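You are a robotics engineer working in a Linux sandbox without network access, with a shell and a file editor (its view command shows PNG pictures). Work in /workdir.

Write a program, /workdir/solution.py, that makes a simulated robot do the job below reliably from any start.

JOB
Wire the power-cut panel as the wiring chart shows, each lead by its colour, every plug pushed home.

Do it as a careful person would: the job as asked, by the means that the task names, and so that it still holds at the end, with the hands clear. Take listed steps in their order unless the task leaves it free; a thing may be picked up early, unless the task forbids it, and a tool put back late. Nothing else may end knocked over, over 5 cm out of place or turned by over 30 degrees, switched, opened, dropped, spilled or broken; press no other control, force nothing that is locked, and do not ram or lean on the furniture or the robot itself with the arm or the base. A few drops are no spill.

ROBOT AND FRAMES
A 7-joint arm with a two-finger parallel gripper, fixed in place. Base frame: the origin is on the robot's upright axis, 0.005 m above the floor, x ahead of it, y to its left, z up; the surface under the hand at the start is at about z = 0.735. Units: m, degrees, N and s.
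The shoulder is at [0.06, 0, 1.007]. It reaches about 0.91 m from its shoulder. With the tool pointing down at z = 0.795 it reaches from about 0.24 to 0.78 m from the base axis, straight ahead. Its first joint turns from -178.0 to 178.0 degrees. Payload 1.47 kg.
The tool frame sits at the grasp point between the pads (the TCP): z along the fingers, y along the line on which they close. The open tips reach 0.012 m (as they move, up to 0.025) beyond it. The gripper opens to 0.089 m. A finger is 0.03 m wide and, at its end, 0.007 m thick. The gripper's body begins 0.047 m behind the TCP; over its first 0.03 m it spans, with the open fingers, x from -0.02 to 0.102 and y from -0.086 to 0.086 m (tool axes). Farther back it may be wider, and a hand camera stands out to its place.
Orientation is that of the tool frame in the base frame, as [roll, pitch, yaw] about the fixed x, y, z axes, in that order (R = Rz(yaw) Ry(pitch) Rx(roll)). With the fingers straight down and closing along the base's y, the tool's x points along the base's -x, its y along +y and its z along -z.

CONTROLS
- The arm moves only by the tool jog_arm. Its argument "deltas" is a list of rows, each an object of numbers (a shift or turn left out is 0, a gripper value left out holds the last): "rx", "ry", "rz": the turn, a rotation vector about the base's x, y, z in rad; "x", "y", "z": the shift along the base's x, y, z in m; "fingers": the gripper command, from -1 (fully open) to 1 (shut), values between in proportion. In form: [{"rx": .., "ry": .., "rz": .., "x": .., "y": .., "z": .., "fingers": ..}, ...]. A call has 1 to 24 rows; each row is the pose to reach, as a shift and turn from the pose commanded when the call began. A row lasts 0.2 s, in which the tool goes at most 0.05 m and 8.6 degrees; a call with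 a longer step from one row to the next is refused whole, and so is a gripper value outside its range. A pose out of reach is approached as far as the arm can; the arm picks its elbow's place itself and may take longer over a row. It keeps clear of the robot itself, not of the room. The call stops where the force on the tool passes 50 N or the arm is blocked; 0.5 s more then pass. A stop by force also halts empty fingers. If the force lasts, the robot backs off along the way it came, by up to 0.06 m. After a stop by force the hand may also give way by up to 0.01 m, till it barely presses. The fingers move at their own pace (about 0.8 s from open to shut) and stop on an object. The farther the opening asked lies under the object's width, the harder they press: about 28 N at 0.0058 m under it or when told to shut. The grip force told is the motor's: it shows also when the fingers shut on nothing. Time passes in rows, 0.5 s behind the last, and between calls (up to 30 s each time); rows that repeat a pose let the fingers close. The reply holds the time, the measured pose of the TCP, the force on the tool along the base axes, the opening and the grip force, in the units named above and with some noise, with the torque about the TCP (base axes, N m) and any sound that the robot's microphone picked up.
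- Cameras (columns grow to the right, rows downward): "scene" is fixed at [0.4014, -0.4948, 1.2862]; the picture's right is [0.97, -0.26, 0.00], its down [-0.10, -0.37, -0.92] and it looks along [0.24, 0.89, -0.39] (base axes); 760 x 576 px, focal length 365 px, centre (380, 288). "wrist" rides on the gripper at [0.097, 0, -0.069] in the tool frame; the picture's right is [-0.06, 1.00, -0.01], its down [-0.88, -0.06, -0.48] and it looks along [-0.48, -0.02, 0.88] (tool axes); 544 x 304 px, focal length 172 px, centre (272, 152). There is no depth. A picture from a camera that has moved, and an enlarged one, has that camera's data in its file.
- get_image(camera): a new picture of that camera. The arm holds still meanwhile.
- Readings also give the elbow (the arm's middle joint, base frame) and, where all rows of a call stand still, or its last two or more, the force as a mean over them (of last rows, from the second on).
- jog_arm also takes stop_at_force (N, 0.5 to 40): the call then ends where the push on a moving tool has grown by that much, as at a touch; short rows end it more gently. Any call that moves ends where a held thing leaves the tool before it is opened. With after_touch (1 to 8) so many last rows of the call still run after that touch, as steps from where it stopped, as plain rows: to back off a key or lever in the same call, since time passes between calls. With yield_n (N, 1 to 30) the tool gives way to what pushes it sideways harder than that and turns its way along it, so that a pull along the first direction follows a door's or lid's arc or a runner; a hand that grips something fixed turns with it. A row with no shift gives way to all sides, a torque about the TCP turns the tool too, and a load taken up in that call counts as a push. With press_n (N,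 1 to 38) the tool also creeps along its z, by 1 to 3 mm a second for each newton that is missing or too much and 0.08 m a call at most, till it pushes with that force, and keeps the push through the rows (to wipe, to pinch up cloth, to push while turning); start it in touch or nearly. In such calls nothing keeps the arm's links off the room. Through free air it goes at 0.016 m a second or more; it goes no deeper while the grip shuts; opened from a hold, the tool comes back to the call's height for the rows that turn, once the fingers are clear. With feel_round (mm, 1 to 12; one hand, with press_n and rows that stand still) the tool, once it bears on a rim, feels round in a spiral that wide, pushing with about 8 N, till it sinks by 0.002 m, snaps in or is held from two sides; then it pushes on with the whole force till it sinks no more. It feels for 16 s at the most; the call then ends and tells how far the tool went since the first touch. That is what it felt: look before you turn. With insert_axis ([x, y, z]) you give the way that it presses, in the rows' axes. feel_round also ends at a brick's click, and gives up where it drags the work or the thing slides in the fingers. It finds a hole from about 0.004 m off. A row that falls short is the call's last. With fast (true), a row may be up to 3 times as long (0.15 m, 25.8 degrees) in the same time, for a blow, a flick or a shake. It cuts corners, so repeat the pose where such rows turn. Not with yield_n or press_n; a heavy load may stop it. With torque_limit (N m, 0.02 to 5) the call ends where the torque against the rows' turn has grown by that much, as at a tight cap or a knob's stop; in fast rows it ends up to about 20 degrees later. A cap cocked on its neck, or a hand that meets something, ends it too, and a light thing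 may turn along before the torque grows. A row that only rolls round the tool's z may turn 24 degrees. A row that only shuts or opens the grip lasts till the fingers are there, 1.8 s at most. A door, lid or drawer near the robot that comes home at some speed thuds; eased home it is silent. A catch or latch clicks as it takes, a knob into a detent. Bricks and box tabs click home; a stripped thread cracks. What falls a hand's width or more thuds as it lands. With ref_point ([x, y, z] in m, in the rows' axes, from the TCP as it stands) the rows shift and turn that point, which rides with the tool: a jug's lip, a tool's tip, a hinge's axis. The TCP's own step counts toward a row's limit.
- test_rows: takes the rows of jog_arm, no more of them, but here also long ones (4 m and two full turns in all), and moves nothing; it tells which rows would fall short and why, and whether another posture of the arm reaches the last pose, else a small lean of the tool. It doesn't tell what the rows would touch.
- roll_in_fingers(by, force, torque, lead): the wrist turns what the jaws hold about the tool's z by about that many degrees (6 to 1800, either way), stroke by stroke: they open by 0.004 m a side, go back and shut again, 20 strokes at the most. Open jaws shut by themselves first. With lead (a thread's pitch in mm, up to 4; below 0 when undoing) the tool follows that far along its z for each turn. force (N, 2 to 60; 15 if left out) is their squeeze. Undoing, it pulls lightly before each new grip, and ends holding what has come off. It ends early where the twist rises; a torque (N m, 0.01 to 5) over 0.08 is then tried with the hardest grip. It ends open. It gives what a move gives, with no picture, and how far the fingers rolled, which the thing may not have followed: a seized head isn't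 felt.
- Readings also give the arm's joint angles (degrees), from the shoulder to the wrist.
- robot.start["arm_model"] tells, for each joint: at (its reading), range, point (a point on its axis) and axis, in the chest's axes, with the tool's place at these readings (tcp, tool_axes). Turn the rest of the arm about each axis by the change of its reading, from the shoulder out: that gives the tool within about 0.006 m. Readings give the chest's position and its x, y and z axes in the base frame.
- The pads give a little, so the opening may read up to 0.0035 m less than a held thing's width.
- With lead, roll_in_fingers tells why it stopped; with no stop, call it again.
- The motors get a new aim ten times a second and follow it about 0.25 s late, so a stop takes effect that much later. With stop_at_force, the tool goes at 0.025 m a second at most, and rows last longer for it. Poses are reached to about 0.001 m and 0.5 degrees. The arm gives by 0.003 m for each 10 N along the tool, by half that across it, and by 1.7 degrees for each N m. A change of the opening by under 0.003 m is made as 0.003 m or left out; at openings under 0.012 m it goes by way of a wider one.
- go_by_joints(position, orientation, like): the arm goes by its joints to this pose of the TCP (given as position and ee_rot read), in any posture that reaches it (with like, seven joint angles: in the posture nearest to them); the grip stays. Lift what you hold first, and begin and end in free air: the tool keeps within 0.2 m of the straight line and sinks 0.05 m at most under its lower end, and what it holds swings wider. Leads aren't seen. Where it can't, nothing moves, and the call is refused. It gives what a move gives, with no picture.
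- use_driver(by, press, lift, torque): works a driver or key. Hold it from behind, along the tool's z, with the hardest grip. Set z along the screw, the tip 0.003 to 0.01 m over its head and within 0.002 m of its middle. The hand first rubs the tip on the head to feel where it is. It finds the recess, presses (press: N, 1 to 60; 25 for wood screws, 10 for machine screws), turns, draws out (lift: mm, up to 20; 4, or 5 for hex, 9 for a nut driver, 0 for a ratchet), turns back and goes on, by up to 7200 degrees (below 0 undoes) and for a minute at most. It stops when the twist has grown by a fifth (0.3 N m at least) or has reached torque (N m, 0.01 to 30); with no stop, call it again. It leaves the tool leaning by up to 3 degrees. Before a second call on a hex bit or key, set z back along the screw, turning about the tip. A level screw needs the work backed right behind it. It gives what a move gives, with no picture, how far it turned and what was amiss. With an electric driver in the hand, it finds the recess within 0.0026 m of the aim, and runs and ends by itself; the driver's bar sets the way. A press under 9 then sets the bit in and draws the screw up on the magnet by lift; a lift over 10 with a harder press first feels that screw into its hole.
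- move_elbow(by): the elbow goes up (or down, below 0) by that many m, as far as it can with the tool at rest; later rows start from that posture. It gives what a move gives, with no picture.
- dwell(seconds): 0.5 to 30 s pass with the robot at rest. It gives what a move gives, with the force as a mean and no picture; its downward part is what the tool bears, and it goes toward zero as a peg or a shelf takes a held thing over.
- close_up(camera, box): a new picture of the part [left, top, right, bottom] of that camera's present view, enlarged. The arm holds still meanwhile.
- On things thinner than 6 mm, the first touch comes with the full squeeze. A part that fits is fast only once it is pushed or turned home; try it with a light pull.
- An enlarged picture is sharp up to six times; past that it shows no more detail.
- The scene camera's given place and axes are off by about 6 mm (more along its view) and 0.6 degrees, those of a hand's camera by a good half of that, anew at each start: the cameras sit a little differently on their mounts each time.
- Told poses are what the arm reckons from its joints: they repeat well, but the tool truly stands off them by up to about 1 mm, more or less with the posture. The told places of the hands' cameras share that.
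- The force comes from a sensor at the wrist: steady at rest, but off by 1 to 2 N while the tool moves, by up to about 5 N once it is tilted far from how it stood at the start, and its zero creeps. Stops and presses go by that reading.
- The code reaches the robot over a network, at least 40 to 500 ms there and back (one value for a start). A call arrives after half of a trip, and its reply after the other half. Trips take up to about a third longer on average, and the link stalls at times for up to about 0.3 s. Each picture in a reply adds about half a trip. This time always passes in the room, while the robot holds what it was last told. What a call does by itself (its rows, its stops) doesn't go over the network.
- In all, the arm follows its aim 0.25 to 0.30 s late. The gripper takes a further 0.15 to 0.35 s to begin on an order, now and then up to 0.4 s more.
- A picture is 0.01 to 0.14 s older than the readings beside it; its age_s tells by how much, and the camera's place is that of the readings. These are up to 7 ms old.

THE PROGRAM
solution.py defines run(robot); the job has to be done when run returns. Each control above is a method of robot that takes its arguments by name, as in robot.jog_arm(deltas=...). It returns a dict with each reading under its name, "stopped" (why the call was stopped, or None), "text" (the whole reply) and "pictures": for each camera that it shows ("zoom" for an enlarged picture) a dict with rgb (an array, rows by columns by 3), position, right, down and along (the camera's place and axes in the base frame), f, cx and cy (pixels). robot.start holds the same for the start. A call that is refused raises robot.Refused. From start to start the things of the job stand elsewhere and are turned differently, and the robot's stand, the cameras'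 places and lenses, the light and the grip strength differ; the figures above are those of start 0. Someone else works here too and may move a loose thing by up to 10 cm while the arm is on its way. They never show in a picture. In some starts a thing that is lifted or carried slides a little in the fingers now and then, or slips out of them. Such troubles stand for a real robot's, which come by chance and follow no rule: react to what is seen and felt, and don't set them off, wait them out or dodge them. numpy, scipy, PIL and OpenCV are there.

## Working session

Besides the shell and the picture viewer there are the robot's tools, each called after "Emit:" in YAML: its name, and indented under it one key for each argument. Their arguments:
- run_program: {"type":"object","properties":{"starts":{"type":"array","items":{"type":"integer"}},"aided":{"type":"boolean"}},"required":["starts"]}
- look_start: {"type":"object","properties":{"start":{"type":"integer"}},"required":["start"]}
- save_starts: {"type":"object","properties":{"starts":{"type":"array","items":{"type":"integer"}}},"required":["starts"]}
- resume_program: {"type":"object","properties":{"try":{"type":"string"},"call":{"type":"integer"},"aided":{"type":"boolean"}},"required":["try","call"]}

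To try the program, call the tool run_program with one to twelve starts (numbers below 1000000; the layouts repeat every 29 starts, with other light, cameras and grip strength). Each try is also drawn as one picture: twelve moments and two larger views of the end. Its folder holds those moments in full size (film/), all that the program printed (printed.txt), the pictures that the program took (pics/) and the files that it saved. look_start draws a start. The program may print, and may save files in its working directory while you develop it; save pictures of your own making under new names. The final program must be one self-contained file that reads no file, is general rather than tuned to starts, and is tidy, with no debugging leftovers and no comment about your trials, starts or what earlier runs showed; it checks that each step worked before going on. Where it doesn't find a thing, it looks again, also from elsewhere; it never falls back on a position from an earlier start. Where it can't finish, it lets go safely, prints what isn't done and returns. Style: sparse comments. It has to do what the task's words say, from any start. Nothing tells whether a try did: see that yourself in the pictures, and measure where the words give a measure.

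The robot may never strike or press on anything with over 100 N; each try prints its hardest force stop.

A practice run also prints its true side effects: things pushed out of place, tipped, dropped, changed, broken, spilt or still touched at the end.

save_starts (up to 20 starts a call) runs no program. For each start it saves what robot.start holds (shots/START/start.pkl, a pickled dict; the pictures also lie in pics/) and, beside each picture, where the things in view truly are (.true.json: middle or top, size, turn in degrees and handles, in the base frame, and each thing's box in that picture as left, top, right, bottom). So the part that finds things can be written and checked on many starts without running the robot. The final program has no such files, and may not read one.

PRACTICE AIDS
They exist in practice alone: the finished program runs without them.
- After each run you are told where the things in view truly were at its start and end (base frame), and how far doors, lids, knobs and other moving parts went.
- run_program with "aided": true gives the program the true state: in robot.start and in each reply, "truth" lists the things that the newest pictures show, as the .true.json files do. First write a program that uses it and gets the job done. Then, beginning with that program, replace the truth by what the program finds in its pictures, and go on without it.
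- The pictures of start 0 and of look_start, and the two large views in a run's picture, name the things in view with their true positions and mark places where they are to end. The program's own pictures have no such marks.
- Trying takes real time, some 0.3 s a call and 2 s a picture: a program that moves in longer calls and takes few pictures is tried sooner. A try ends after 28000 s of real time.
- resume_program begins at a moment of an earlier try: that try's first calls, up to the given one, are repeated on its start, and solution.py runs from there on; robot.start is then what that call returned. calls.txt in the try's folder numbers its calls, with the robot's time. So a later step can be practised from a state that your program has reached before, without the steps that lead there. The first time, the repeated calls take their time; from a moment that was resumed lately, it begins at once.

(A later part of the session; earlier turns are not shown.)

View /workdir/pics/m1.png

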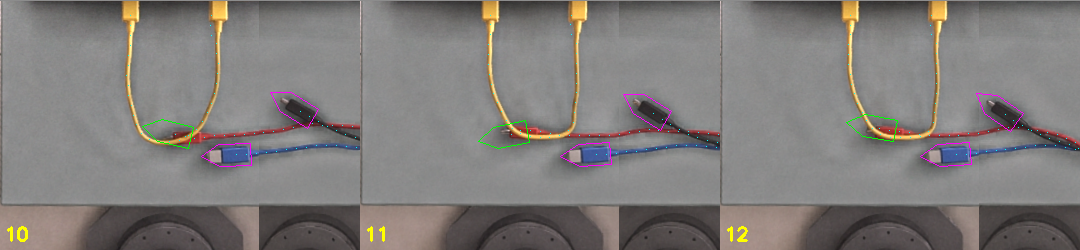

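```bash
cd /workdir && wc -l src/*.py && cat src/a_base.py src/d_hand.py
```

```text
  222 src/a_base.py
  219 src/b_panel.py
  165 src/c_leads.py
   42 src/d_hand.py
  305 src/e_cords.py
  247 src/f_job.py
   21 src/z_collect.py
  112 src/z_dev.py
   59 src/z_exp1.py
   43 src/z_exp2.py
   18 src/z_exp3.py
   16 src/z_exp4.py
   63 src/z_expx.py
   11 src/z_main.py
 1543 total
"""Wires the power-cut panel: six leads, each plug pushed home in the socket that the chart names.

Once the panel is found, all work is done in its frame: x along the row of sockets, y into the
devices, z up from the table, with the origin under the leftmost socket.
"""
from collections import Counter, namedtuple
from itertools import product
from operator import itemgetter

import cv2
import numpy as np
from scipy import ndimage, sparse
from scipy.optimize import least_squares
from scipy.spatial.distance import cdist
from scipy.spatial.transform import Rotation

MM = 0.001
X, Y, Z = np.eye(3)
SURFACE = 0.735
FULL_OPENING = 0.0888
FINGERTIP = 0.025

Kind = namedtuple("Kind", "width height tip rim")
BARREL = Kind(12 * MM, 12 * MM, 10 * MM, (7.2 * MM, 7.2 * MM))
LAN = Kind(15 * MM, 13 * MM, 13 * MM, (14 * MM, 10.2 * MM))
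USB = Kind(17 * MM, 10 * MM, 9 * MM, (14 * MM, 6.3 * MM))
BODY = 28 * MM

# The sockets from left to right, with their kind and nominal distance from the first.
SOCKETS = {
    "terminal POWER": (BARREL, 0.0), "terminal LAN": (LAN, 0.050),
    "router WAN": (LAN, 0.131), "router LAN 1": (LAN, 0.174), "router LAN 2": (LAN, 0.216),
    "router POWER": (BARREL, 0.259),
    "battery 9 V": (BARREL, 0.334), "battery 12 V": (BARREL, 0.377), "battery 24 V": (BARREL, 0.420),
    "battery USB": (USB, 0.463), "battery LIGHT": (BARREL, 0.506),
    "phone POWER": (BARREL, 0.592), "phone LAN": (LAN, 0.648),
}
CHART = {
    "red": ("terminal POWER", "battery 9 V"),
    "black": ("router POWER", "battery 12 V"),
    "yellow": ("terminal LAN", "router WAN"),
    "blue": ("router LAN 2", "phone LAN"),
    "white": ("battery USB", "phone POWER"),
    "green": ("battery LIGHT",),
}
LENGTH = {"red": 0.535, "black": 0.33, "yellow": 0.3, "blue": 0.635, "white": 0.28, "green": 0.4}
COLOUR = {socket: colour for colour, sockets in CHART.items() for socket in sockets}
SOCKET_HEIGHT = 0.0345
# The strip of table before the panel.
STRIP = np.array([[-0.075, -0.2], [0.88, -0.004]])


class GiveUp(Exception):
    pass


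def heading(yaw):
    return np.array([np.cos(np.radians(yaw)), np.sin(np.radians(yaw)), 0.0])


def wrap(angle):
    return (angle + 180) % 360 - 180


def bearing(vector):
    return 90 + wrap(np.degrees(np.arctan2(vector[1], vector[0])) - 90)


def turned(yaw, pitch=0.0, roll=0.0):
    """Axes whose x has this heading and rises by pitch."""
    return Rotation.from_euler("ZYX", [yaw, -pitch, roll], degrees=True).as_matrix()


def hand_axes(yaw, lean, roll=0.0):
    """Fingers down and leaning toward the heading, with the camera on that side."""
    return turned(yaw, 0, roll) @ turned(0, lean, 180)


def lattice(origin, across, columns, along, rows):
    return origin + columns[None, :, None] * across + rows[:, None, None] * along


class View:
    """A picture with its camera."""

    def __init__(self, picture):
        self.rgb = np.asarray(picture["rgb"], np.float32)
        self.pos = np.array(picture["position"], float)
        self.axes = Rotation.from_matrix(np.transpose([picture[k] for k in ("right", "down", "along")])).as_matrix()
        self.f = picture["f"]
        self.centre = np.array([picture["cx"], picture["cy"]]) - 0.5

    def correct(self, error):
        self.pos = self.pos + self.axes @ error[:3]
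        self.axes = self.axes @ Rotation.from_rotvec(error[3:]).as_matrix()
        return self

    def reframe(self, origin, axes):
        self.pos, self.axes = axes.T @ (self.pos - origin), axes.T @ self.axes
        return self

    def project(self, points):
        local = (points - self.pos) @ self.axes
        return self.centre + self.f * local[..., :2] / np.maximum(local[..., 2:], 1e-3)

    def sample(self, points, image=None):
        """The image at a 2-D array of points; NaN outside the picture."""
        pixels = np.clip(self.project(points), -9, 9999).astype(np.float32)
        return cv2.remap(self.rgb if image is None else image, pixels, None, cv2.INTER_LINEAR,
                         borderMode=cv2.BORDER_CONSTANT, borderValue=(np.nan,) * 4)


class Arm:
    """The robot's moves, readings and wrist pictures, in a frame of our choice."""

    def __init__(self, robot):
        self.robot = robot
        self.reply = robot.start
        self.origin, self.frame = np.zeros(3), np.eye(3)
        self.camera = View(robot.start["pictures"]["wrist"]).reframe(self.pos, self.axes)
        self.camera_error = np.zeros(6)
        self.popped = False
        self.reframe(SURFACE * Z)

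    def reframe(self, origin, yaw=0.0):
        self.origin, self.frame = self.origin + self.frame @ origin, self.frame @ turned(yaw)

    @property
    def pos(self):
        return self.frame.T @ (self.reply["position"] - self.origin)

    @property
    def axes(self):
        return self.frame.T @ Rotation.from_euler("xyz", self.reply["ee_rot"], degrees=True).as_matrix()

    @property
    def shoulder(self):
        return self.frame.T @ (self.reply["chest position"] + np.array(self.robot.start["arm_model"]["point"][0]) - self.origin)

    @property
    def force(self):
        return self.frame.T @ self.reply.get("mean force", self.reply["wrist_force"])

    @property
    def torque(self):
        return self.frame.T @ self.reply["torque"]

    @property
    def opening(self):
        return self.reply["opening"]

    @property
    def angles(self):
        """Yaw (-90 to 270, so that the wrist never winds past the robot), lean and roll."""
        yaw, roll, lean = Rotation.from_matrix(self.axes @ turned(0, 0, 180)).as_euler("ZXY", degrees=True)
        return np.array([90 + wrap(yaw - 90), -lean, roll])

    def heard(self, sound):
        return any(line.startswith("heard") and sound in line for line in self.reply["text"].splitlines())

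    def jog(self, steps, opening=None, **options):
        """Runs rows given as (shift, turn) six-vectors; tells whether they ran to their end."""
        rows = []
        for step in steps:
            values = np.r_[self.frame @ step[:3], self.frame @ step[3:]]
            rows.append(dict(zip(("x", "y", "z", "rx", "ry", "rz"), map(float, values))))
            if opening is not None:
                rows[-1]["fingers"] = float(np.clip(1 - 2 * opening / FULL_OPENING, -1, 1))
        self.reply = self.robot.jog_arm(deltas=rows, **options)
        self.popped |= self.heard("pop")
        return not self.reply["stopped"]

    def shift(self, by, step=0.03, settle=0, **options):
        count = int(np.clip(np.ceil(np.linalg.norm(by) / step), 1, 24 - settle))
        return self.jog([np.r_[by * min(1, (i + 1) / count), 0, 0, 0] for i in range(count + settle)], **options)

    def fingers(self, opening):
        self.shift(np.zeros(3), settle=4, opening=opening)

    def move(self, pos, yaw, lean, roll=0.0, step=0.04, settle=0, **options):
        start, angles = self.pos, self.angles
        swing = np.array([90 + wrap(yaw - 90), lean, roll]) - angles
        count = int(max(np.linalg.norm(pos - start) / step, np.linalg.norm(swing) / 7)) + 1
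        parts = np.minimum(1, np.arange(1, count + settle + 1) / count)
        for chunk in np.array_split(parts, (len(parts) + 23) // 24):
            here, axes = self.pos, self.axes
            steps = [np.r_[start + part * (pos - start) - here,
                           Rotation.from_matrix(hand_axes(*(angles + part * swing)) @ axes.T).as_rotvec()]
                     for part in chunk]
            if not self.jog(steps, **options) or np.linalg.norm(here + steps[-1][:3] - self.pos) > 8 * MM:
                return False
        return True

    def go_to(self, pos, yaw, lean, roll=0.0):
        """Goes to a pose in free air in the plain posture, with the elbow up."""
        axes, outward = self.frame @ hand_axes(yaw, lean, roll), bearing(pos - self.shoulder)
        posture = np.array([wrap(outward + bearing(self.frame[:, 0])), 0, 0, 110, 0, 50, outward - 90 - wrap(yaw - 90)])
        try:
            self.reply = self.robot.go_by_joints(
                position=(self.origin + self.frame @ pos).tolist(), like=posture.tolist(),
                orientation=Rotation.from_matrix(axes).as_euler("xyz", degrees=True).tolist())
        except self.robot.Refused:
            self.move(pos, yaw, lean, roll, settle=1)

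    def camera_to(self, pos, yaw, lean):
        self.go_to(pos - hand_axes(yaw, lean) @ self.camera.pos, yaw, lean)

    def look(self, at=None, zoom=1.0):
        if at is None:
            picture = self.robot.get_image(camera="wrist")["pictures"]["wrist"]
        else:
            size = np.array(self.camera.rgb.shape[1::-1])
            half = size / (2 * zoom)
            middle = np.clip(self.camera.project(self.axes.T @ (at - self.pos)), half, size - half)
            box = np.r_[middle - half, middle + half].tolist()
            picture = self.robot.close_up(camera="wrist", box=box)["pictures"]["zoom"]
        return View(picture).correct(self.camera_error).reframe(self.origin, self.frame)

    def zoom_for(self, span, distance):
        return float(np.clip(self.camera.rgb.shape[1] * distance / (span * self.camera.f), 1, 6))


# ---------------------------------------------------------------- room for the hand

Grip = namedtuple("Grip", "pos yaw lean roll opening")
LEANS = (8, 14, 20, 26, 32)
RELEASE = 0.024


def grip_at(spot, yaw, lean, opening, roll=0.0):
    """The hand over a spot, with its lowest corner at the spot's height and the fingers' toe 12 mm ahead."""
    axes = hand_axes(yaw, lean, roll)
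    tips = spot + (0.012 - 0.015 * np.cos(np.radians(lean))) * heading(yaw)
    tips += abs(axes[2]) @ [0.015, opening / 2 + 0.007, 0] * Z
    return Grip(tips - FINGERTIP * axes[:, 2], 90 + wrap(yaw - 90), lean, roll, opening)


def block(low, high):
    """Points that fill a box."""
    spans = [np.linspace(a, b, int(np.ceil((b - a) / 0.008)) + 1) for a, b in zip(low, high)]
    return np.stack(np.meshgrid(*spans), -1).reshape(-1, 3)


# The board's edge, the faces of the devices, the handset, and the lamp.
PANEL = np.vstack([block((-0.055, -0.002, 0), (0.805, -0.002, 0.015)), block((-0.037, 0, 0.015), (0.285, 0, 0.052)),
                   block((0.305, 0, 0.015), (0.535, 0, 0.064)), block((0.56, 0, 0.015), (0.68, 0, 0.055)),
                   block((0.56, 0.06, 0.085), (0.68, 0.06, 0.085)), block((0.735, 0.022, 0.09), (0.79, 0.05, 0.12))])


def hand_fits(grip, obstacles, margin=2 * MM):
    ahead, aside, down = ((obstacles - grip.pos) @ hand_axes(*grip[1:4])).T
    up = (FINGERTIP - down) / MM
    side = grip.opening / 2 + MM * np.interp(up, [6, 7, 40, 50, 57, 63], [7, 15, 15, 26, 38, 53])
    back, front = np.where(up < 68, 0.015, 0.03), np.where(up < 68, 0.015, 0.115)
    return not ((up > -1) & (abs(aside) < side + margin) & (ahead > -back - margin) & (ahead < front + margin)).any()


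def in_reach(arm, grip):
    shoulder = arm.shoulder - grip.pos
    x, y, z = shoulder @ hand_axes(*grip[1:4])
    outward = np.degrees(np.arctan2(-shoulder[1], -shoulder[0]))
    return np.hypot(z + 0.247, np.hypot(x, y) - 0.076) < 0.632 and abs(grip.yaw - outward) < 168
```

```bash
cd /workdir && cat src/f_job.py src/z_main.py
```

```text
# ---------------------------------------------------------------- the job

CARRY_HEIGHT = 0.085
HOVER = 0.13
SEARCH = 2.2 * MM * np.array([(0, 0), (0, -1), (0, 1), (0, -2), (1, -0.5), (-1, -0.5), (0, 2)])


class Wiring:
    def __init__(self, arm, sockets):
        self.arm, self.sockets = arm, sockets
        self.filled, self.layout, self.topples = set(), None, 0
        self.attempts, self.misgrips = Counter(), Counter()
        self.tried = {socket: [] for socket in COLOUR}

    # ---- looking

    def survey(self, offset=0.0):
        arm, views = self.arm, []
        for x in (0.06 + offset, 0.29 + offset, 0.54 + offset, 0.70)[::1 if arm.pos[0] < 0.35 else -1]:
            arm.camera_to(np.array([x, -0.11, 0.39]), 90, 14)
            views.append(arm.look(np.array([x, -0.11, 0]), arm.zoom_for(0.57, 0.39)))
        self.layout = Layout(arm, self.sockets, self.filled, views)

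    def look_closer(self, spot):
        arm = self.arm
        arm.camera_to(spot * [1, 1, 0] + 0.23 * Z, 90, 18)
        return TableMap([arm.look(spot, arm.zoom_for(0.28, 0.23))], spot - 0.08, spot + 0.08)

    def inspect(self, socket):
        """How far the socket's plug is from home; None if it isn't in the socket."""
        arm, place = self.arm, self.sockets[socket]
        arm.camera_to(place + [0, -0.04, 0.2], 90, 24)
        return plug_gap(arm.look(place - BODY * Y, 4), socket, place)

    def touch_table(self):
        """Sets the frame's height by touch, and with it the camera's place along the hand."""
        arm, table = self.arm, self.layout.table
        room = ndimage.distance_transform_edt((table.others(None) < 0.3) & on_table(table.points, 0.01))
        spot = table.points.reshape(-1, 3)[(np.minimum(room, 28) - 10 * abs(table.points[..., 0] - 0.33)).argmax()]
        grip = grip_at(spot * [1, 1, 0], 90, 0, 0.013)
        arm.go_to(grip.pos + HOVER * Z, 90, 0)
        arm.move(grip.pos + 0.01 * Z, 90, 0, step=0.01, opening=grip.opening, stop_at_force=6)
        if arm.shift(-0.02 * Z, step=0.9 * MM, stop_at_force=2):
            raise GiveUp("the table is not where it was seen")
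        offset = (arm.pos[2] - grip.pos[2] - 0.2 * MM) * Z
        arm.reframe(offset)
        arm.camera_error[:3] -= offset @ arm.camera.axes
        arm.shift(0.12 * Z)

    # ---- taking and letting go

    def descend(self, grip):
        """Comes down to a pose, feeling its way; tells whether it got there."""
        arm = self.arm
        arm.go_to(grip.pos + HOVER * Z, *grip[1:4])
        if arm.move(grip.pos + 0.045 * Z, *grip[1:4], step=0.01, opening=grip.opening, stop_at_force=6):
            arm.move(grip.pos, *grip[1:4], step=3 * MM, stop_at_force=5)
        return arm.pos[2] < grip.pos[2] + 3 * MM

    def take(self, grip):
        """Comes down into a grip and shuts the fingers; gives the width of what they hold, or 0."""
        if not self.descend(grip):
            return 0
        self.arm.fingers(0)
        return self.arm.opening if self.arm.opening > 1.5 * MM else 0

    def let_go(self):
        """Opens the fingers and rises; a cord that catches on them is given slack till it drops off."""
        arm = self.arm
        arm.fingers(RELEASE if arm.reply["grip_force"] > 5 else arm.opening)
        for turn in (0, 60, -60, 0):
            if (arm.shift(max(0.01, 0.1 - arm.pos[2]) * Z, step=0.01, stop_at_force=4)
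                    and arm.shift(0.1 * Z, step=0.01, stop_at_force=4, opening=0.045)):
                return
            pull = bearing(arm.force)
            arm.shift(min(0, 0.085 - arm.pos[2]) * Z, step=0.01)
            arm.shift(0.03 * heading(pull + turn), step=0.01, stop_at_force=4, opening=0.013)
        raise GiveUp("the hand is caught in a cord")

    def put_down(self, spot, yaw, lean):
        arm = self.arm
        grip = grip_at(spot + 3 * MM * Z, yaw, lean, arm.opening)
        if arm.move(np.r_[grip.pos[:2], arm.pos[2]], yaw, lean, step=0.01, stop_at_force=6):
            arm.move(grip.pos, yaw, lean, step=4 * MM, stop_at_force=4)

    # ---- one plug

    def wire(self, socket):
        """One try at putting a plug in its socket, or at laying it where that can be done."""
        arm, layout, kind = self.arm, self.layout, SOCKETS[socket][0]
        plug = layout.loose[socket]
        close = self.look_closer(plug.pos)
        seen = [p for p in layout.loose_plugs(close, plug.colour) if np.linalg.norm(p.pos - plug.pos) < 0.025]
        if not seen:
            if not plug.score or self.attempts[socket]:
                self.lay_clear(socket)
            return
        plug = layout.loose[socket] = seen[0]
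        obstacles, crowded = layout.obstacles(socket), close.crowded(plug)
        height, roll = 4 * MM if crowded else 1.3 * MM, (0, 0, 9, -9)[self.misgrips[socket] % 4]
        free_grip = layout.plug_grip(plug, socket, np.vstack([obstacles, layout.arches()]), height, roll)
        grip = free_grip or layout.plug_grip(plug, socket, obstacles, height, roll)
        if grip is None:
            self.lay_clear(socket)
            return
        repeats = sum(np.linalg.norm(grip.pos - pos) < 8 * MM for pos in self.tried[socket])
        trouble = 1.5 * (free_grip is None) + 2 * repeats + 4 * max(close.covered(plug), layout.pinned(socket))
        if trouble > 0.5 and self.lay_clear(socket, trouble - 0.5 * max(0, self.attempts[socket] - 2)):
            return
        self.tried[socket].append(grip.pos)
        width = self.take(grip)
        # A grip that is too wide has a cord in it, or holds the plug tilted, which a round tip doesn't mind.
        leeway = 2 * MM if kind is BARREL and not crowded else 1.2 * MM if self.misgrips[socket] else 0.75 * MM
        if -0.7 * MM < width - kind.width < leeway:
            self.plug_in(socket, (plug.pos + kind.height / 2 * Z - arm.pos) @ arm.axes * [1, 0, 1], grip.lean)
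            return
        self.let_go()
        if width > kind.width:
            self.misgrips[socket] += 1
        elif kind is not BARREL and width > kind.height - MM:
            self.topple(socket)

    def lay_clear(self, socket, worth=np.inf):
        """Moves the plug, or its cord, to a better place if that costs no more than it is worth."""
        arm = self.arm
        cost, link, grip, there, _ = self.layout.best_clearing(socket, self.tried[socket])
        if cost >= worth:
            return False
        self.tried[socket].append(grip.pos)
        lift = lift_for(self.layout.path(socket)) * Z
        if self.take(self.centred(grip, COLOUR[socket]) if link else grip):
            if arm.shift(0.02 * Z, step=0.01, stop_at_force=8) and arm.move(grip.pos + lift, *grip[1:4], step=0.01, stop_at_force=6):
                arm.move(there.pos + lift, *there[1:4], step=0.01, stop_at_force=6)
            arm.shift((there.pos[2] + 3 * MM - arm.pos[2]) * Z, step=4 * MM, stop_at_force=4)
        self.let_go()
        return True

    def centred(self, grip, colour):
        """A grip on a cord, shifted sideways to where a close look shows that."""
        close, across = self.look_closer(grip.pos), np.arange(-10, 11) * MM
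        cord = close.read(close.masks[colour], [*grip.pos[:2], grip.yaw], np.arange(-15, 16) * MM, across)[0].mean(0)
        aside = across[(ndimage.gaussian_filter1d(cord, 2) - 10 * abs(across)).argmax()]
        return grip._replace(pos=grip.pos + aside * heading(grip.yaw + 90))

    def topple(self, socket):
        """Pushes a plug that lies on its side over by its upper edge; each try pushes the other way."""
        arm, plug, obstacles = self.arm, self.layout.loose[socket], self.layout.obstacles(socket)
        self.topples += 1
        way = heading(plug.yaw + 90) * (-1) ** self.topples
        middle = plug.pos + (SOCKETS[socket][0].width - 3.5 * MM + FINGERTIP) * Z
        for turn, run_up in ((0, 0.024), (180, 0.024), (90, 0.032), (-90, 0.032)):
            start, end = (Grip(middle + (push - run_up) * way, 90 + wrap(plug.yaw + turn - 90), 0, 0, 0) for push in (0, 0.032))
            if all(in_reach(arm, pose) and hand_fits(pose, obstacles) for pose in (start, end)):
                if self.descend(start):
                    arm.shift(end.pos - start.pos, step=2 * MM, stop_at_force=6)
                arm.shift(0.15 * Z, step=0.01, stop_at_force=6)
                return

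    def plug_in(self, socket, held, lean):
        """Carries the plug, whose middle lies at held in the hand, to its socket and pushes it home."""
        arm, kind = self.arm, SOCKETS[socket][0]
        mouth = self.sockets[socket] - (BODY / 2 + kind.tip) * Y - hand_axes(90, lean) @ held
        before = np.array([mouth[0], mouth[1] - 0.02, CARRY_HEIGHT])
        carried = (arm.shift((CARRY_HEIGHT - arm.pos[2]) * Z, step=0.01, stop_at_force=8)
                   and arm.move(arm.pos + (before - arm.pos) * [0.4, 0.2, 1], 90, lean, step=0.02, stop_at_force=8)
                   and arm.move(before, 90, lean, step=0.02, stop_at_force=8))
        outcome = "missed" if carried else "caught"
        for aside, up in SEARCH:
            if outcome == "missed" and arm.opening > kind.width - MM:
                arm.move(mouth + [aside, -8 * MM, up], 90, lean, step=0.01, settle=1)
                arm.move(mouth + [aside, -3 * MM, up], 90, lean, settle=2)
                outcome = self.press(socket, mouth, lean, 8 * MM)
        if outcome == "home":
            self.filled.add(socket)
        elif arm.opening > 5 * MM:
            if carried and arm.shift(-0.04 * Y, step=3 * MM):
                arm.move(before, 90, lean)
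                self.put_down(np.array([before[0], -0.1, 0]), 90, lean)
            elif not carried:
                self.put_down(np.array([arm.pos[0], min(arm.pos[1], -0.08), 0]), *arm.angles[:2])
        self.let_go()
        if carried and outcome != "home":
            self.make_sure(socket, False)

    def press(self, socket, mouth, lean, first_step):
        """Pushes the held plug on, giving way sideways and in pitch. Ends unloaded: home, missed or stuck."""
        arm, kind = self.arm, SOCKETS[socket][0]
        free_force, free_torque = arm.force, arm.torque
        aim, aim_lean = arm.pos, arm.angles[1]
        step, tilt, outcome = first_step * Y, 0.0, "stuck"
        for _ in range(20):
            row = np.r_[step, np.radians(tilt), 0, 0]
            ran = arm.jog([row * part for part in (0.3, 0.6, 1, 1, 1)])
            aim, aim_lean = aim + step, aim_lean + tilt
            load, depth, lever = arm.force - free_force, arm.pos[1] - mouth[1], self.sockets[socket] - arm.pos
            couple = (arm.torque - free_torque - np.cross(lever, load))[0]
            if arm.heard("snap"):
                outcome = "home"
            elif -load[1] > 14 and depth < 1.8 * MM:
                outcome = "missed"
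            if not ran:
                return outcome
            if outcome != "stuck" or -load[1] > 40 or depth > kind.tip + 4 * MM:
                break
            give = np.clip(20 * (couple - np.clip(couple, -0.05, 0.05)), -1.5, 1.5)
            lean += give
            tilt = lean - arm.angles[1]
            step = 2.5 * MM * Y + 0.15 * MM * load * [1, 0, 1] - np.cross(np.radians(tilt) * X, lever)
        row = np.r_[arm.pos - aim, np.radians(arm.angles[1] - aim_lean), 0, 0]
        arm.jog([row * part for part in (0.25, 0.5, 0.75, 1, 1)])
        return outcome

    def make_sure(self, socket, snapped):
        """Looks at a socket, and presses its plug once more unless it snapped in and still sits flush."""
        arm, kind, gap = self.arm, SOCKETS[socket][0], self.inspect(socket)
        if snapped and (not arm.popped if gap is None else gap < 2.5 * MM):
            return True
        if gap is None:
            self.filled.discard(socket)
            return False
        self.filled.add(socket)
        plug = self.layout.seat(socket)._replace(width=kind.width)
        grip = self.layout.plug_grip(plug, socket, PANEL, self.sockets[socket][2] - kind.height / 2)
        if grip:
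            if self.take(grip._replace(pos=grip.pos - (max(gap, 0) + 2 * MM) * Y)):
                self.press(socket, arm.pos + (gap - kind.tip) * Y, grip.lean, 2.5 * MM)
            self.let_go()
        return False

    def work(self):
        self.survey()
        self.touch_table()
        for _ in range(40):
            offset = 0.0
            if self.layout.loose:
                socket = min(self.layout.loose, key=lambda s: self.layout.cost(s) + 0.5 * max(0, self.attempts[s] - 2))
                grips = len(self.tried[socket])
                self.wire(socket)
                self.attempts[socket] += 1
                if len(self.tried[socket]) == grips:
                    offset = 0.04 * (-1) ** self.attempts[socket]
            if len(self.filled) == len(COLOUR) and all([self.make_sure(s, True) for s in SOCKETS if s in COLOUR]):
                return
            self.survey(offset)
        raise GiveUp("it took too many tries")


def run(robot):
    arm, job = Arm(robot), None
    try:
        job = Wiring(arm, locate_panel(arm))
        job.work()
        print("All leads are wired as the chart shows, and every plug is home.")
    except (GiveUp, robot.Refused) as reason:
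        arm.fingers(0.025)
        left = [socket for socket in COLOUR if not job or socket not in job.filled]
        print(f"Stopped, as {reason}. Not plugged in: {', '.join(left) or 'none, but one may not be home'}.")
    arm.shift(0.1 * Z, step=0.01, stop_at_force=4)
```

```bash
cd /workdir && cat src/e_cords.py
```

```text
# ---------------------------------------------------------------- how the cords lie

LINK = 0.01
# The risk that a short lead with keyed plugs rolls over when another is drawn out from under it.
UPSET = {"white": 1.0, "yellow": 0.4}
LAMP = Plug("green", np.array([0.755, 0.02, 0.0]), 110, 0, 1)


def spaced(points, step=LINK):
    run = np.r_[0, np.cumsum(np.linalg.norm(np.diff(points, axis=0), axis=1))]
    marks = np.linspace(0, run[-1], max(8, round(run[-1] / step) + 1))
    return np.transpose([np.interp(marks, run, values) for values in points.T])


def from_plug(socket, path):
    """A lead's path, turned so that it begins at the plug for this socket (or turned back)."""
    return path[::-1] if CHART[COLOUR[socket]].index(socket) else path


def plug_on(socket, path):
    return Plug(COLOUR[socket], path[0], bearing(path[0] - path[2]), SOCKETS[socket][0].width, 0)


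def swing(path, pos, turn, fixed, lifted):
    """A cord's path once its first point is carried to pos and turned: a stiff rod that drags on the table."""
    points = path @ [1, 1j, 0]
    size, angles = abs(np.diff(points)).mean(), np.unwrap(np.angle(np.diff(points)))
    count, start, first = len(angles), points[0], angles[0]
    bend = np.diff(np.eye(count), axis=0) * np.r_[1.7, 0.7, [0.3] * (count - 5), 0.7, 1.7][:, None]
    kinks = 0.75 * bend @ angles
    drag = (ramp(size * np.arange(count), lifted - 0.05, lifted + 0.05) + 0.02) * np.r_[[1] * (count - 3), 4, 4, 4]
    for part in np.r_[np.linspace(0, 1, 9)[1:], 1]:
        head, before = start + part * (complex(*pos[:2]) - start), points[1:]
        weights = np.sqrt(drag)
        for _ in range(2):
            if fixed:
                weights[-2:] = 30
            links = size * np.exp(1j * angles)
            slopes, lag = weights[:, None] * np.tri(count) * 1j * links, weights * (before - head - np.cumsum(links))
            terms = np.vstack([slopes.real, slopes.imag, bend, 10 * np.eye(1, count)])
            wanted = np.r_[lag.real, lag.imag, kinks - bend @ angles, 10 * (first + part * np.radians(turn) - angles[0])]
            angles = angles + np.linalg.solve(terms.T @ terms, terms.T @ wanted)
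            points = head + np.r_[0, np.cumsum(size * np.exp(1j * angles))]
            weights = np.sqrt(drag * LINK / (abs(points[1:] - before) + 2 * MM))
    return np.c_[points.real, points.imag, np.zeros(len(points))]


def overhang(point):
    return max(*(STRIP[0] - point[:2]), point[0] - STRIP[1, 0])


def lift_for(path):
    """How high to lift a lead so that its plug comes along, also over the table's edge."""
    return np.clip(0.02 + overhang(path[0]), 0.02, 0.09)


def hooking(path, link):
    """How far the cord doubles back round a finger that holds it at this link."""
    angles = np.degrees(np.unwrap(np.angle(np.diff(path @ [1, 1j, 0]))))
    return ramp(abs(angles[max(link - 7, 0):link + 8] - angles[link]).max(), 85, 135)


def clearance(path, other):
    """The distance from the plug at a path's start to another lead."""
    return cdist(path[0] + np.outer([-1, 0, 1, 2], path[0] - path[1]), other).min()


def detour(ends, other, crossings):
    """The extra cord that a lead between two ends needs, on the first one's side, to loop round another lead.

    Each crossing, given by its number on the other lead, slides along that as far as the pull takes it.
    """
    spans = cdist(other, ends)
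    extra, worst = spans.sum(1) - np.linalg.norm(ends[0] - ends[1]), 0
    for i in crossings:
        while extra[max(i - 2, 0):i + 3].min() < extra[i]:
            i = max(i - 2, 0) + extra[max(i - 2, 0):i + 3].argmin()
        if spans[i, 0] < spans[i, 1]:
            worst = max(worst, extra[i])
    return worst


def remembered(method):
    def recall(self, *args):
        if (method, args) not in self.memory:
            self.memory[method, args] = method(self, *args)
        return self.memory[method, args]
    return recall


class Layout:
    """Where the plugs and cords lie, as one survey shows them, and what can be done from there."""

    def __init__(self, arm, sockets, filled, views):
        self.arm, self.sockets, self.filled = arm, sockets, frozenset(filled)
        self.table = TableMap(views, (-0.12, -0.25), (0.91, 0))
        self.loose, self.paths, self.memory = {}, {}, {}
        for colour in CHART:
            self.find_lead(colour)

    def seat(self, socket):
        return Plug(COLOUR[socket], self.sockets[socket] * [1, 1, 0] - BODY / 2 * Y, 90, 0, 1)

    def loose_plugs(self, table, colour):
        seats = [self.seat(socket).pos for socket in CHART[colour] if socket in self.filled]
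        return [plug for plug in table.plugs(colour)
                if not any(np.linalg.norm(plug.pos - pos) < 0.025 and abs(plug.yaw % 180 - 90) < 30 for pos in seats)]

    def find_lead(self, colour):
        """Pairs a lead's plugs with its sockets and follows its cord; a hidden plug is taken to be where that ends."""
        table, sockets = self.table, CHART[colour]
        empty = [socket for socket in sockets if socket not in self.filled]
        plugs = [plug for plug in self.loose_plugs(table, colour)[:len(empty)] if plug.score > 0.52] if empty else []
        plugs.sort(key=lambda plug: (-plug.width, plug.pos[0]))
        found = dict(zip(empty[::-1] if len(plugs) == 1 and plugs[0].yaw < 90 else empty, plugs))
        ends = ([found.get(socket) if socket in empty else self.seat(socket) for socket in sockets] + [LAMP])[:2]
        tails = [end.pos - 0.024 * heading(end.yaw) for end in ends if end]
        if not tails:
            strongest = cv2.blur(table.masks[colour] * on_table(table.points), (7, 7)).argmax()
            tails = [table.follow(colour, table.points.reshape(-1, 3)[strongest])[-1]]
        way = table.follow(colour, *tails)
        if not ends[0] and (ends[1] or way[0, 0] > way[-1, 0]):
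            way = way[::-1]
        way = np.vstack([(ends[0].pos if ends[0] else way[0]), way, (ends[1].pos if ends[1] else way[-1])])
        self.paths[colour] = spaced(ndimage.gaussian_filter1d(spaced(way, 2 * MM), 2, axis=0, mode="nearest"))
        for socket in empty:
            if socket not in found:
                self.add_overhang(socket)
            self.loose[socket] = found.get(socket) or plug_on(socket, self.path(socket))

    def add_overhang(self, socket):
        """Lengthens a cord that ends at the table's edge by the part that hangs down there."""
        path, colour = self.path(socket), COLOUR[socket]
        beyond = STRIP[0] - path[0, :2]
        if beyond.max() > -3 * MM:
            hanging = np.clip(LENGTH[colour] - LINK * (len(path) - 1), 0.01, 0.2)
            self.paths[colour] = from_plug(socket, spaced(np.vstack([path[0] - hanging * (X, Y)[beyond.argmax()], path])))

    def path(self, socket):
        return from_plug(socket, self.paths[COLOUR[socket]])

    def held_ends(self, colour, done=()):
        return ([socket in self.filled or socket in done for socket in CHART[colour]] + [True])[:2]

    def obstacles(self, spare):
        """Points of the panel and of the plugs but one."""
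        parts = [PANEL] + [self.sockets[socket] + block((-0.008, -0.034, 0), (0.008, 0, 0.007)) for socket in self.filled]
        for socket, plug in self.loose.items():
            if socket != spare:
                half = plug.width / 2
                parts.append(plug.pos + block((-0.014, -half, 0.012), (0.018, half, 0.012)) @ turned(plug.yaw).T)
        return np.vstack(parts)

    def arches(self):
        """Points of the cords where they hang down from the sockets."""
        arches = [self.path(socket)[2:10] for socket in self.filled]
        return np.vstack([PANEL[:0]] + [arch + np.outer(np.linspace(SOCKET_HEIGHT, 0.02, len(arch)), Z) for arch in arches])

    def plug_grip(self, plug, socket, obstacles, height=1.3 * MM, roll=0):
        """A grip on the plug that also serves at its socket, or None."""
        for lean in LEANS:
            grip = grip_at(plug.pos + height * Z, plug.yaw, lean, plug.width + 7 * MM, roll)
            at_socket = grip_at(self.sockets[socket], 90, lean, 0)
            if in_reach(self.arm, grip) and in_reach(self.arm, at_socket) and hand_fits(grip, obstacles):
                return grip
        return None

    @remembered
    def on_top(self, colour, other):
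        """Whether a lead crosses another, and lies over it wherever it does."""
        path = self.paths[colour]
        return cdist(path, self.paths[other]).min() < LINK / 2 and not self.table.runs_under(path, other).any()

    def wrapping(self, socket, under, other):
        """How badly the lead, running under another at these points, would be wrapped round it once plugged in."""
        ends = [self.seat(end) for end in CHART[COLOUR[socket]]] + [LAMP]
        tails = from_plug(socket, np.array([end.pos - 0.035 * Y for end in ends[:2]]))
        return ramp(detour(tails, other, np.flatnonzero((cdist(other, under) < 0.8 * LINK).any(1))), 0.025, 0.06)

    def pinned(self, socket):
        path = self.path(socket)
        return max((self.wrapping(socket, path[self.table.runs_under(path, colour)], self.paths[colour])
                    for colour in CHART if colour != COLOUR[socket] and any(self.held_ends(colour))), default=0)

    # ---- the order of work

    @remembered
    def shape(self, colour, done):
        """A lead's path once these plugs of it are put in."""
        if not done:
            return self.paths[colour]
        socket = done[-1]
        path = from_plug(socket, self.shape(colour, done[:-1]))
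        turn, fixed = 90 - plug_on(socket, path).yaw, any(self.held_ends(colour, done[:-1]))
        return from_plug(socket, swing(path, self.seat(socket).pos, turn, fixed, 0.25))

    def place_cost(self, socket, path, obstacles, doubt=0.0):
        plug = plug_on(socket, path)
        falling = np.interp(overhang(plug.pos), [-0.025 - doubt, 0.015, 0.3], [0, 3, 9])
        return falling + (falling > 3 or self.plug_grip(plug, socket, obstacles) is None)

    def tangle_cost(self, socket, path, colour, done=()):
        """How much another lead, with these plugs put in, hinders taking the plug at the path's start."""
        other, held = self.shape(colour, done), sum(self.held_ends(colour, done))
        near = ramp(clearance(path, other), 0.035, 0.01)
        if not done and self.on_top(COLOUR[socket], colour):
            return 0.4 * near
        return (0.4, 0.9, 1.2)[held] * near + (0.3, 2, 2)[held] * self.wrapping(socket, path, other)

    @remembered
    def awkward(self, socket, own):
        path = from_plug(socket, self.shape(COLOUR[socket], own))
        doubling_back = (self.sockets[socket][0] - path[0, 0]) * np.sign(path[-1, 0] - path[0, 0])
        cost = self.place_cost(socket, path, PANEL) + ramp(doubling_back, 0.12, 0.35)
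        if SOCKETS[socket][0] is BARREL and not own:
            # A round plug goes in at any twist, which then binds a keyed plug at the lead's other end.
            cost += sum(0.4 if plug.width == SOCKETS[other][0].width else 3 for other, plug in self.loose.items()
                        if plug.colour == COLOUR[socket] and SOCKETS[other][0] is not BARREL)
        return cost

    @remembered
    def clash(self, socket, own, colour, done):
        upsets = not own and not any(self.held_ends(colour, done)) and self.table.runs_under(self.path(socket), colour).any()
        path = from_plug(socket, self.shape(COLOUR[socket], own))
        return self.tangle_cost(socket, path, colour, done) + upsets * UPSET.get(colour, 0)

    def cost(self, socket, done=frozenset()):
        """The least trouble to the end of the job, if this plug comes next after those."""
        states = {colour: tuple(s for s in CHART[colour] if s in done) for colour in CHART}
        own = states.pop(COLOUR[socket])
        trouble = self.awkward(socket, own) + sum(self.clash(socket, own, *state) for state in states.items())
        return trouble * (1 + 0.02 * len(done)) + self.remaining(done | {socket})

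    @remembered
    def remaining(self, done):
        return min((self.cost(socket, done) for socket in self.loose if socket not in done), default=0)

    # ---- laying a plug clear

    def lead_grips(self, socket, tried):
        """A grip on the plug and on each link of its cord where there is one: its risk, the link's number, the grip."""
        plug, path, table = self.loose[socket], self.path(socket), self.table
        others, obstacles, arches = table.others(plug.colour), self.obstacles(socket), self.arches()
        for link in [0, *range(4, len(path) - (12 if any(self.held_ends(plug.colour)) else 5))]:
            if link == 0:
                spot, yaw, opening = plug.pos + 2 * MM * Z, plug.yaw, plug.width + 6 * MM
                tilts = ((0, 0), (14, 0), (0, 14), (0, -14), (28, 0)) if plug.score else ()
            else:
                spot, yaw, opening = path[link] + 0.5 * MM * Z, bearing(path[link - 1] - path[link + 1]), 0.013
                tilts = ((0, 0), (14, 0), (28, 0)) if on_table(spot, -4 * MM) else ()
            crowd = table.read(others, [*spot[:2], yaw], np.arange(-17, 18, 2) * MM, np.arange(-13, 14, 2) * MM)[0] > 0.45
            options = []
            for (lean, roll), turn in product(tilts, (0, 180)):
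                grip = grip_at(spot + 3 * MM * heading(yaw + turn), yaw + turn, lean, opening, roll)
                if in_reach(self.arm, grip) and hand_fits(grip, obstacles):
                    risk = 0.03 * link + 0.01 * (lean + 2 * abs(roll)) + 0.0005 * abs(grip.yaw - 90)
                    risk += 0.5 * crowd.any() + 1.5 * crowd[:, 5:9].any() + 0.7 * (not hand_fits(grip, arches))
                    risk += 0.6 * sum(np.linalg.norm(grip.pos - pos) < 0.015 for pos in tried)
                    options.append((risk, link, grip))
            if options:
                yield min(options, key=itemgetter(0))

    def clearing_moves(self, socket, link, grip):
        """Where the hand can take a grip on the lead, with the trouble that is left then."""
        colour, path, obstacles, arches = COLOUR[socket], self.path(socket), self.obstacles(socket), self.arches()
        fixed, everything = any(self.held_ends(colour)), np.vstack([obstacles, arches])
        standing = obstacles[obstacles[:, 2] > 0.014]
        barriers = [(self.paths[other], 3 if self.table.runs_under(path, other).any() else 1)
                    for other in CHART if other != colour and any(self.held_ends(other))]
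        lift = lift_for(path)
        for way, distance, turn in product(range(0, 360, 30), (0.03, 0.06, 0.1, 0.15), (0, 35, -35, 70, -70)):
            shift = distance * heading(way)
            sweep = [grip._replace(pos=grip.pos + part * shift, yaw=grip.yaw + part * turn) for part in (0.25, 0.5, 0.75, 1)]
            there = sweep[-1]._replace(opening=RELEASE)
            taut = fixed and np.linalg.norm(path[link] + shift + lift * Z - path[-3]) > (len(path) - link - 5) * LINK
            if (taut or not on_table(there.pos, 0.01) or abs(there.yaw - 90) > 180 or not in_reach(self.arm, there)
                    or not hand_fits(there, obstacles) or not all(hand_fits(pose, standing) for pose in sweep)):
                continue
            front = (path[:link + 1] - path[link]) @ turned(turn).T + path[link] + shift
            if link > 7:
                front = swing(path[link::-1], front[-1], turn, False, 0.06 + lift)[::-1]
            laid = np.vstack([front, swing(path[link:], front[-1], turn, fixed, 0.06 + lift)[1:]])
            pushed = max(0, shift @ (path[0] - path[link]))
            cost = 2 * distance + 0.003 * abs(turn) + 300 * pushed + (np.diff(laid, 2, axis=0) ** 2).sum() / 2 / LINK ** 2
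            cost += 0.7 * (not all(hand_fits(pose, arches) for pose in sweep)) + 2 * (laid[:-4, 1].max() > 0)
            cost += 2 * (not fixed and not on_table(laid[-1], 0.015)) + 3 * hooking(laid, link)
            route = np.linspace(path[link], front[-1], 16)[2:]
            cost += sum(toll for other, toll in barriers if cdist(route, other).min() < LINK)
            # The cord may spring part of the way back.
            for result in (laid, laid + (0.35 if fixed else 0.2) * (path - laid)):
                cost += self.place_cost(socket, result, everything, 0.01 + 0.002 * link)
                cost += 0.25 * (ramp(result[0, 1], -0.08, -0.04) + ramp(abs(plug_on(socket, result).yaw - 90), 90, 160))
                cost += 0.6 * sum(self.tangle_cost(socket, result, other) for other in CHART if other != colour)
            yield cost, there, laid

    def best_clearing(self, socket, tried):
        """The best way to make the plug easier to take: its cost, the link, the grip on it, and where to take that."""
        links, moves = [], [(np.inf, None, None, None, None)]
        for risk, link, grip in sorted(self.lead_grips(socket, tried), key=itemgetter(0)):
            if len(links) < 5 and all(abs(link - other) > 3 for other in links):
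                links.append(link)
                moves += [(risk + cost, link, grip, *rest) for cost, *rest in self.clearing_moves(socket, link, grip)]
        return min(moves, key=itemgetter(0))
```

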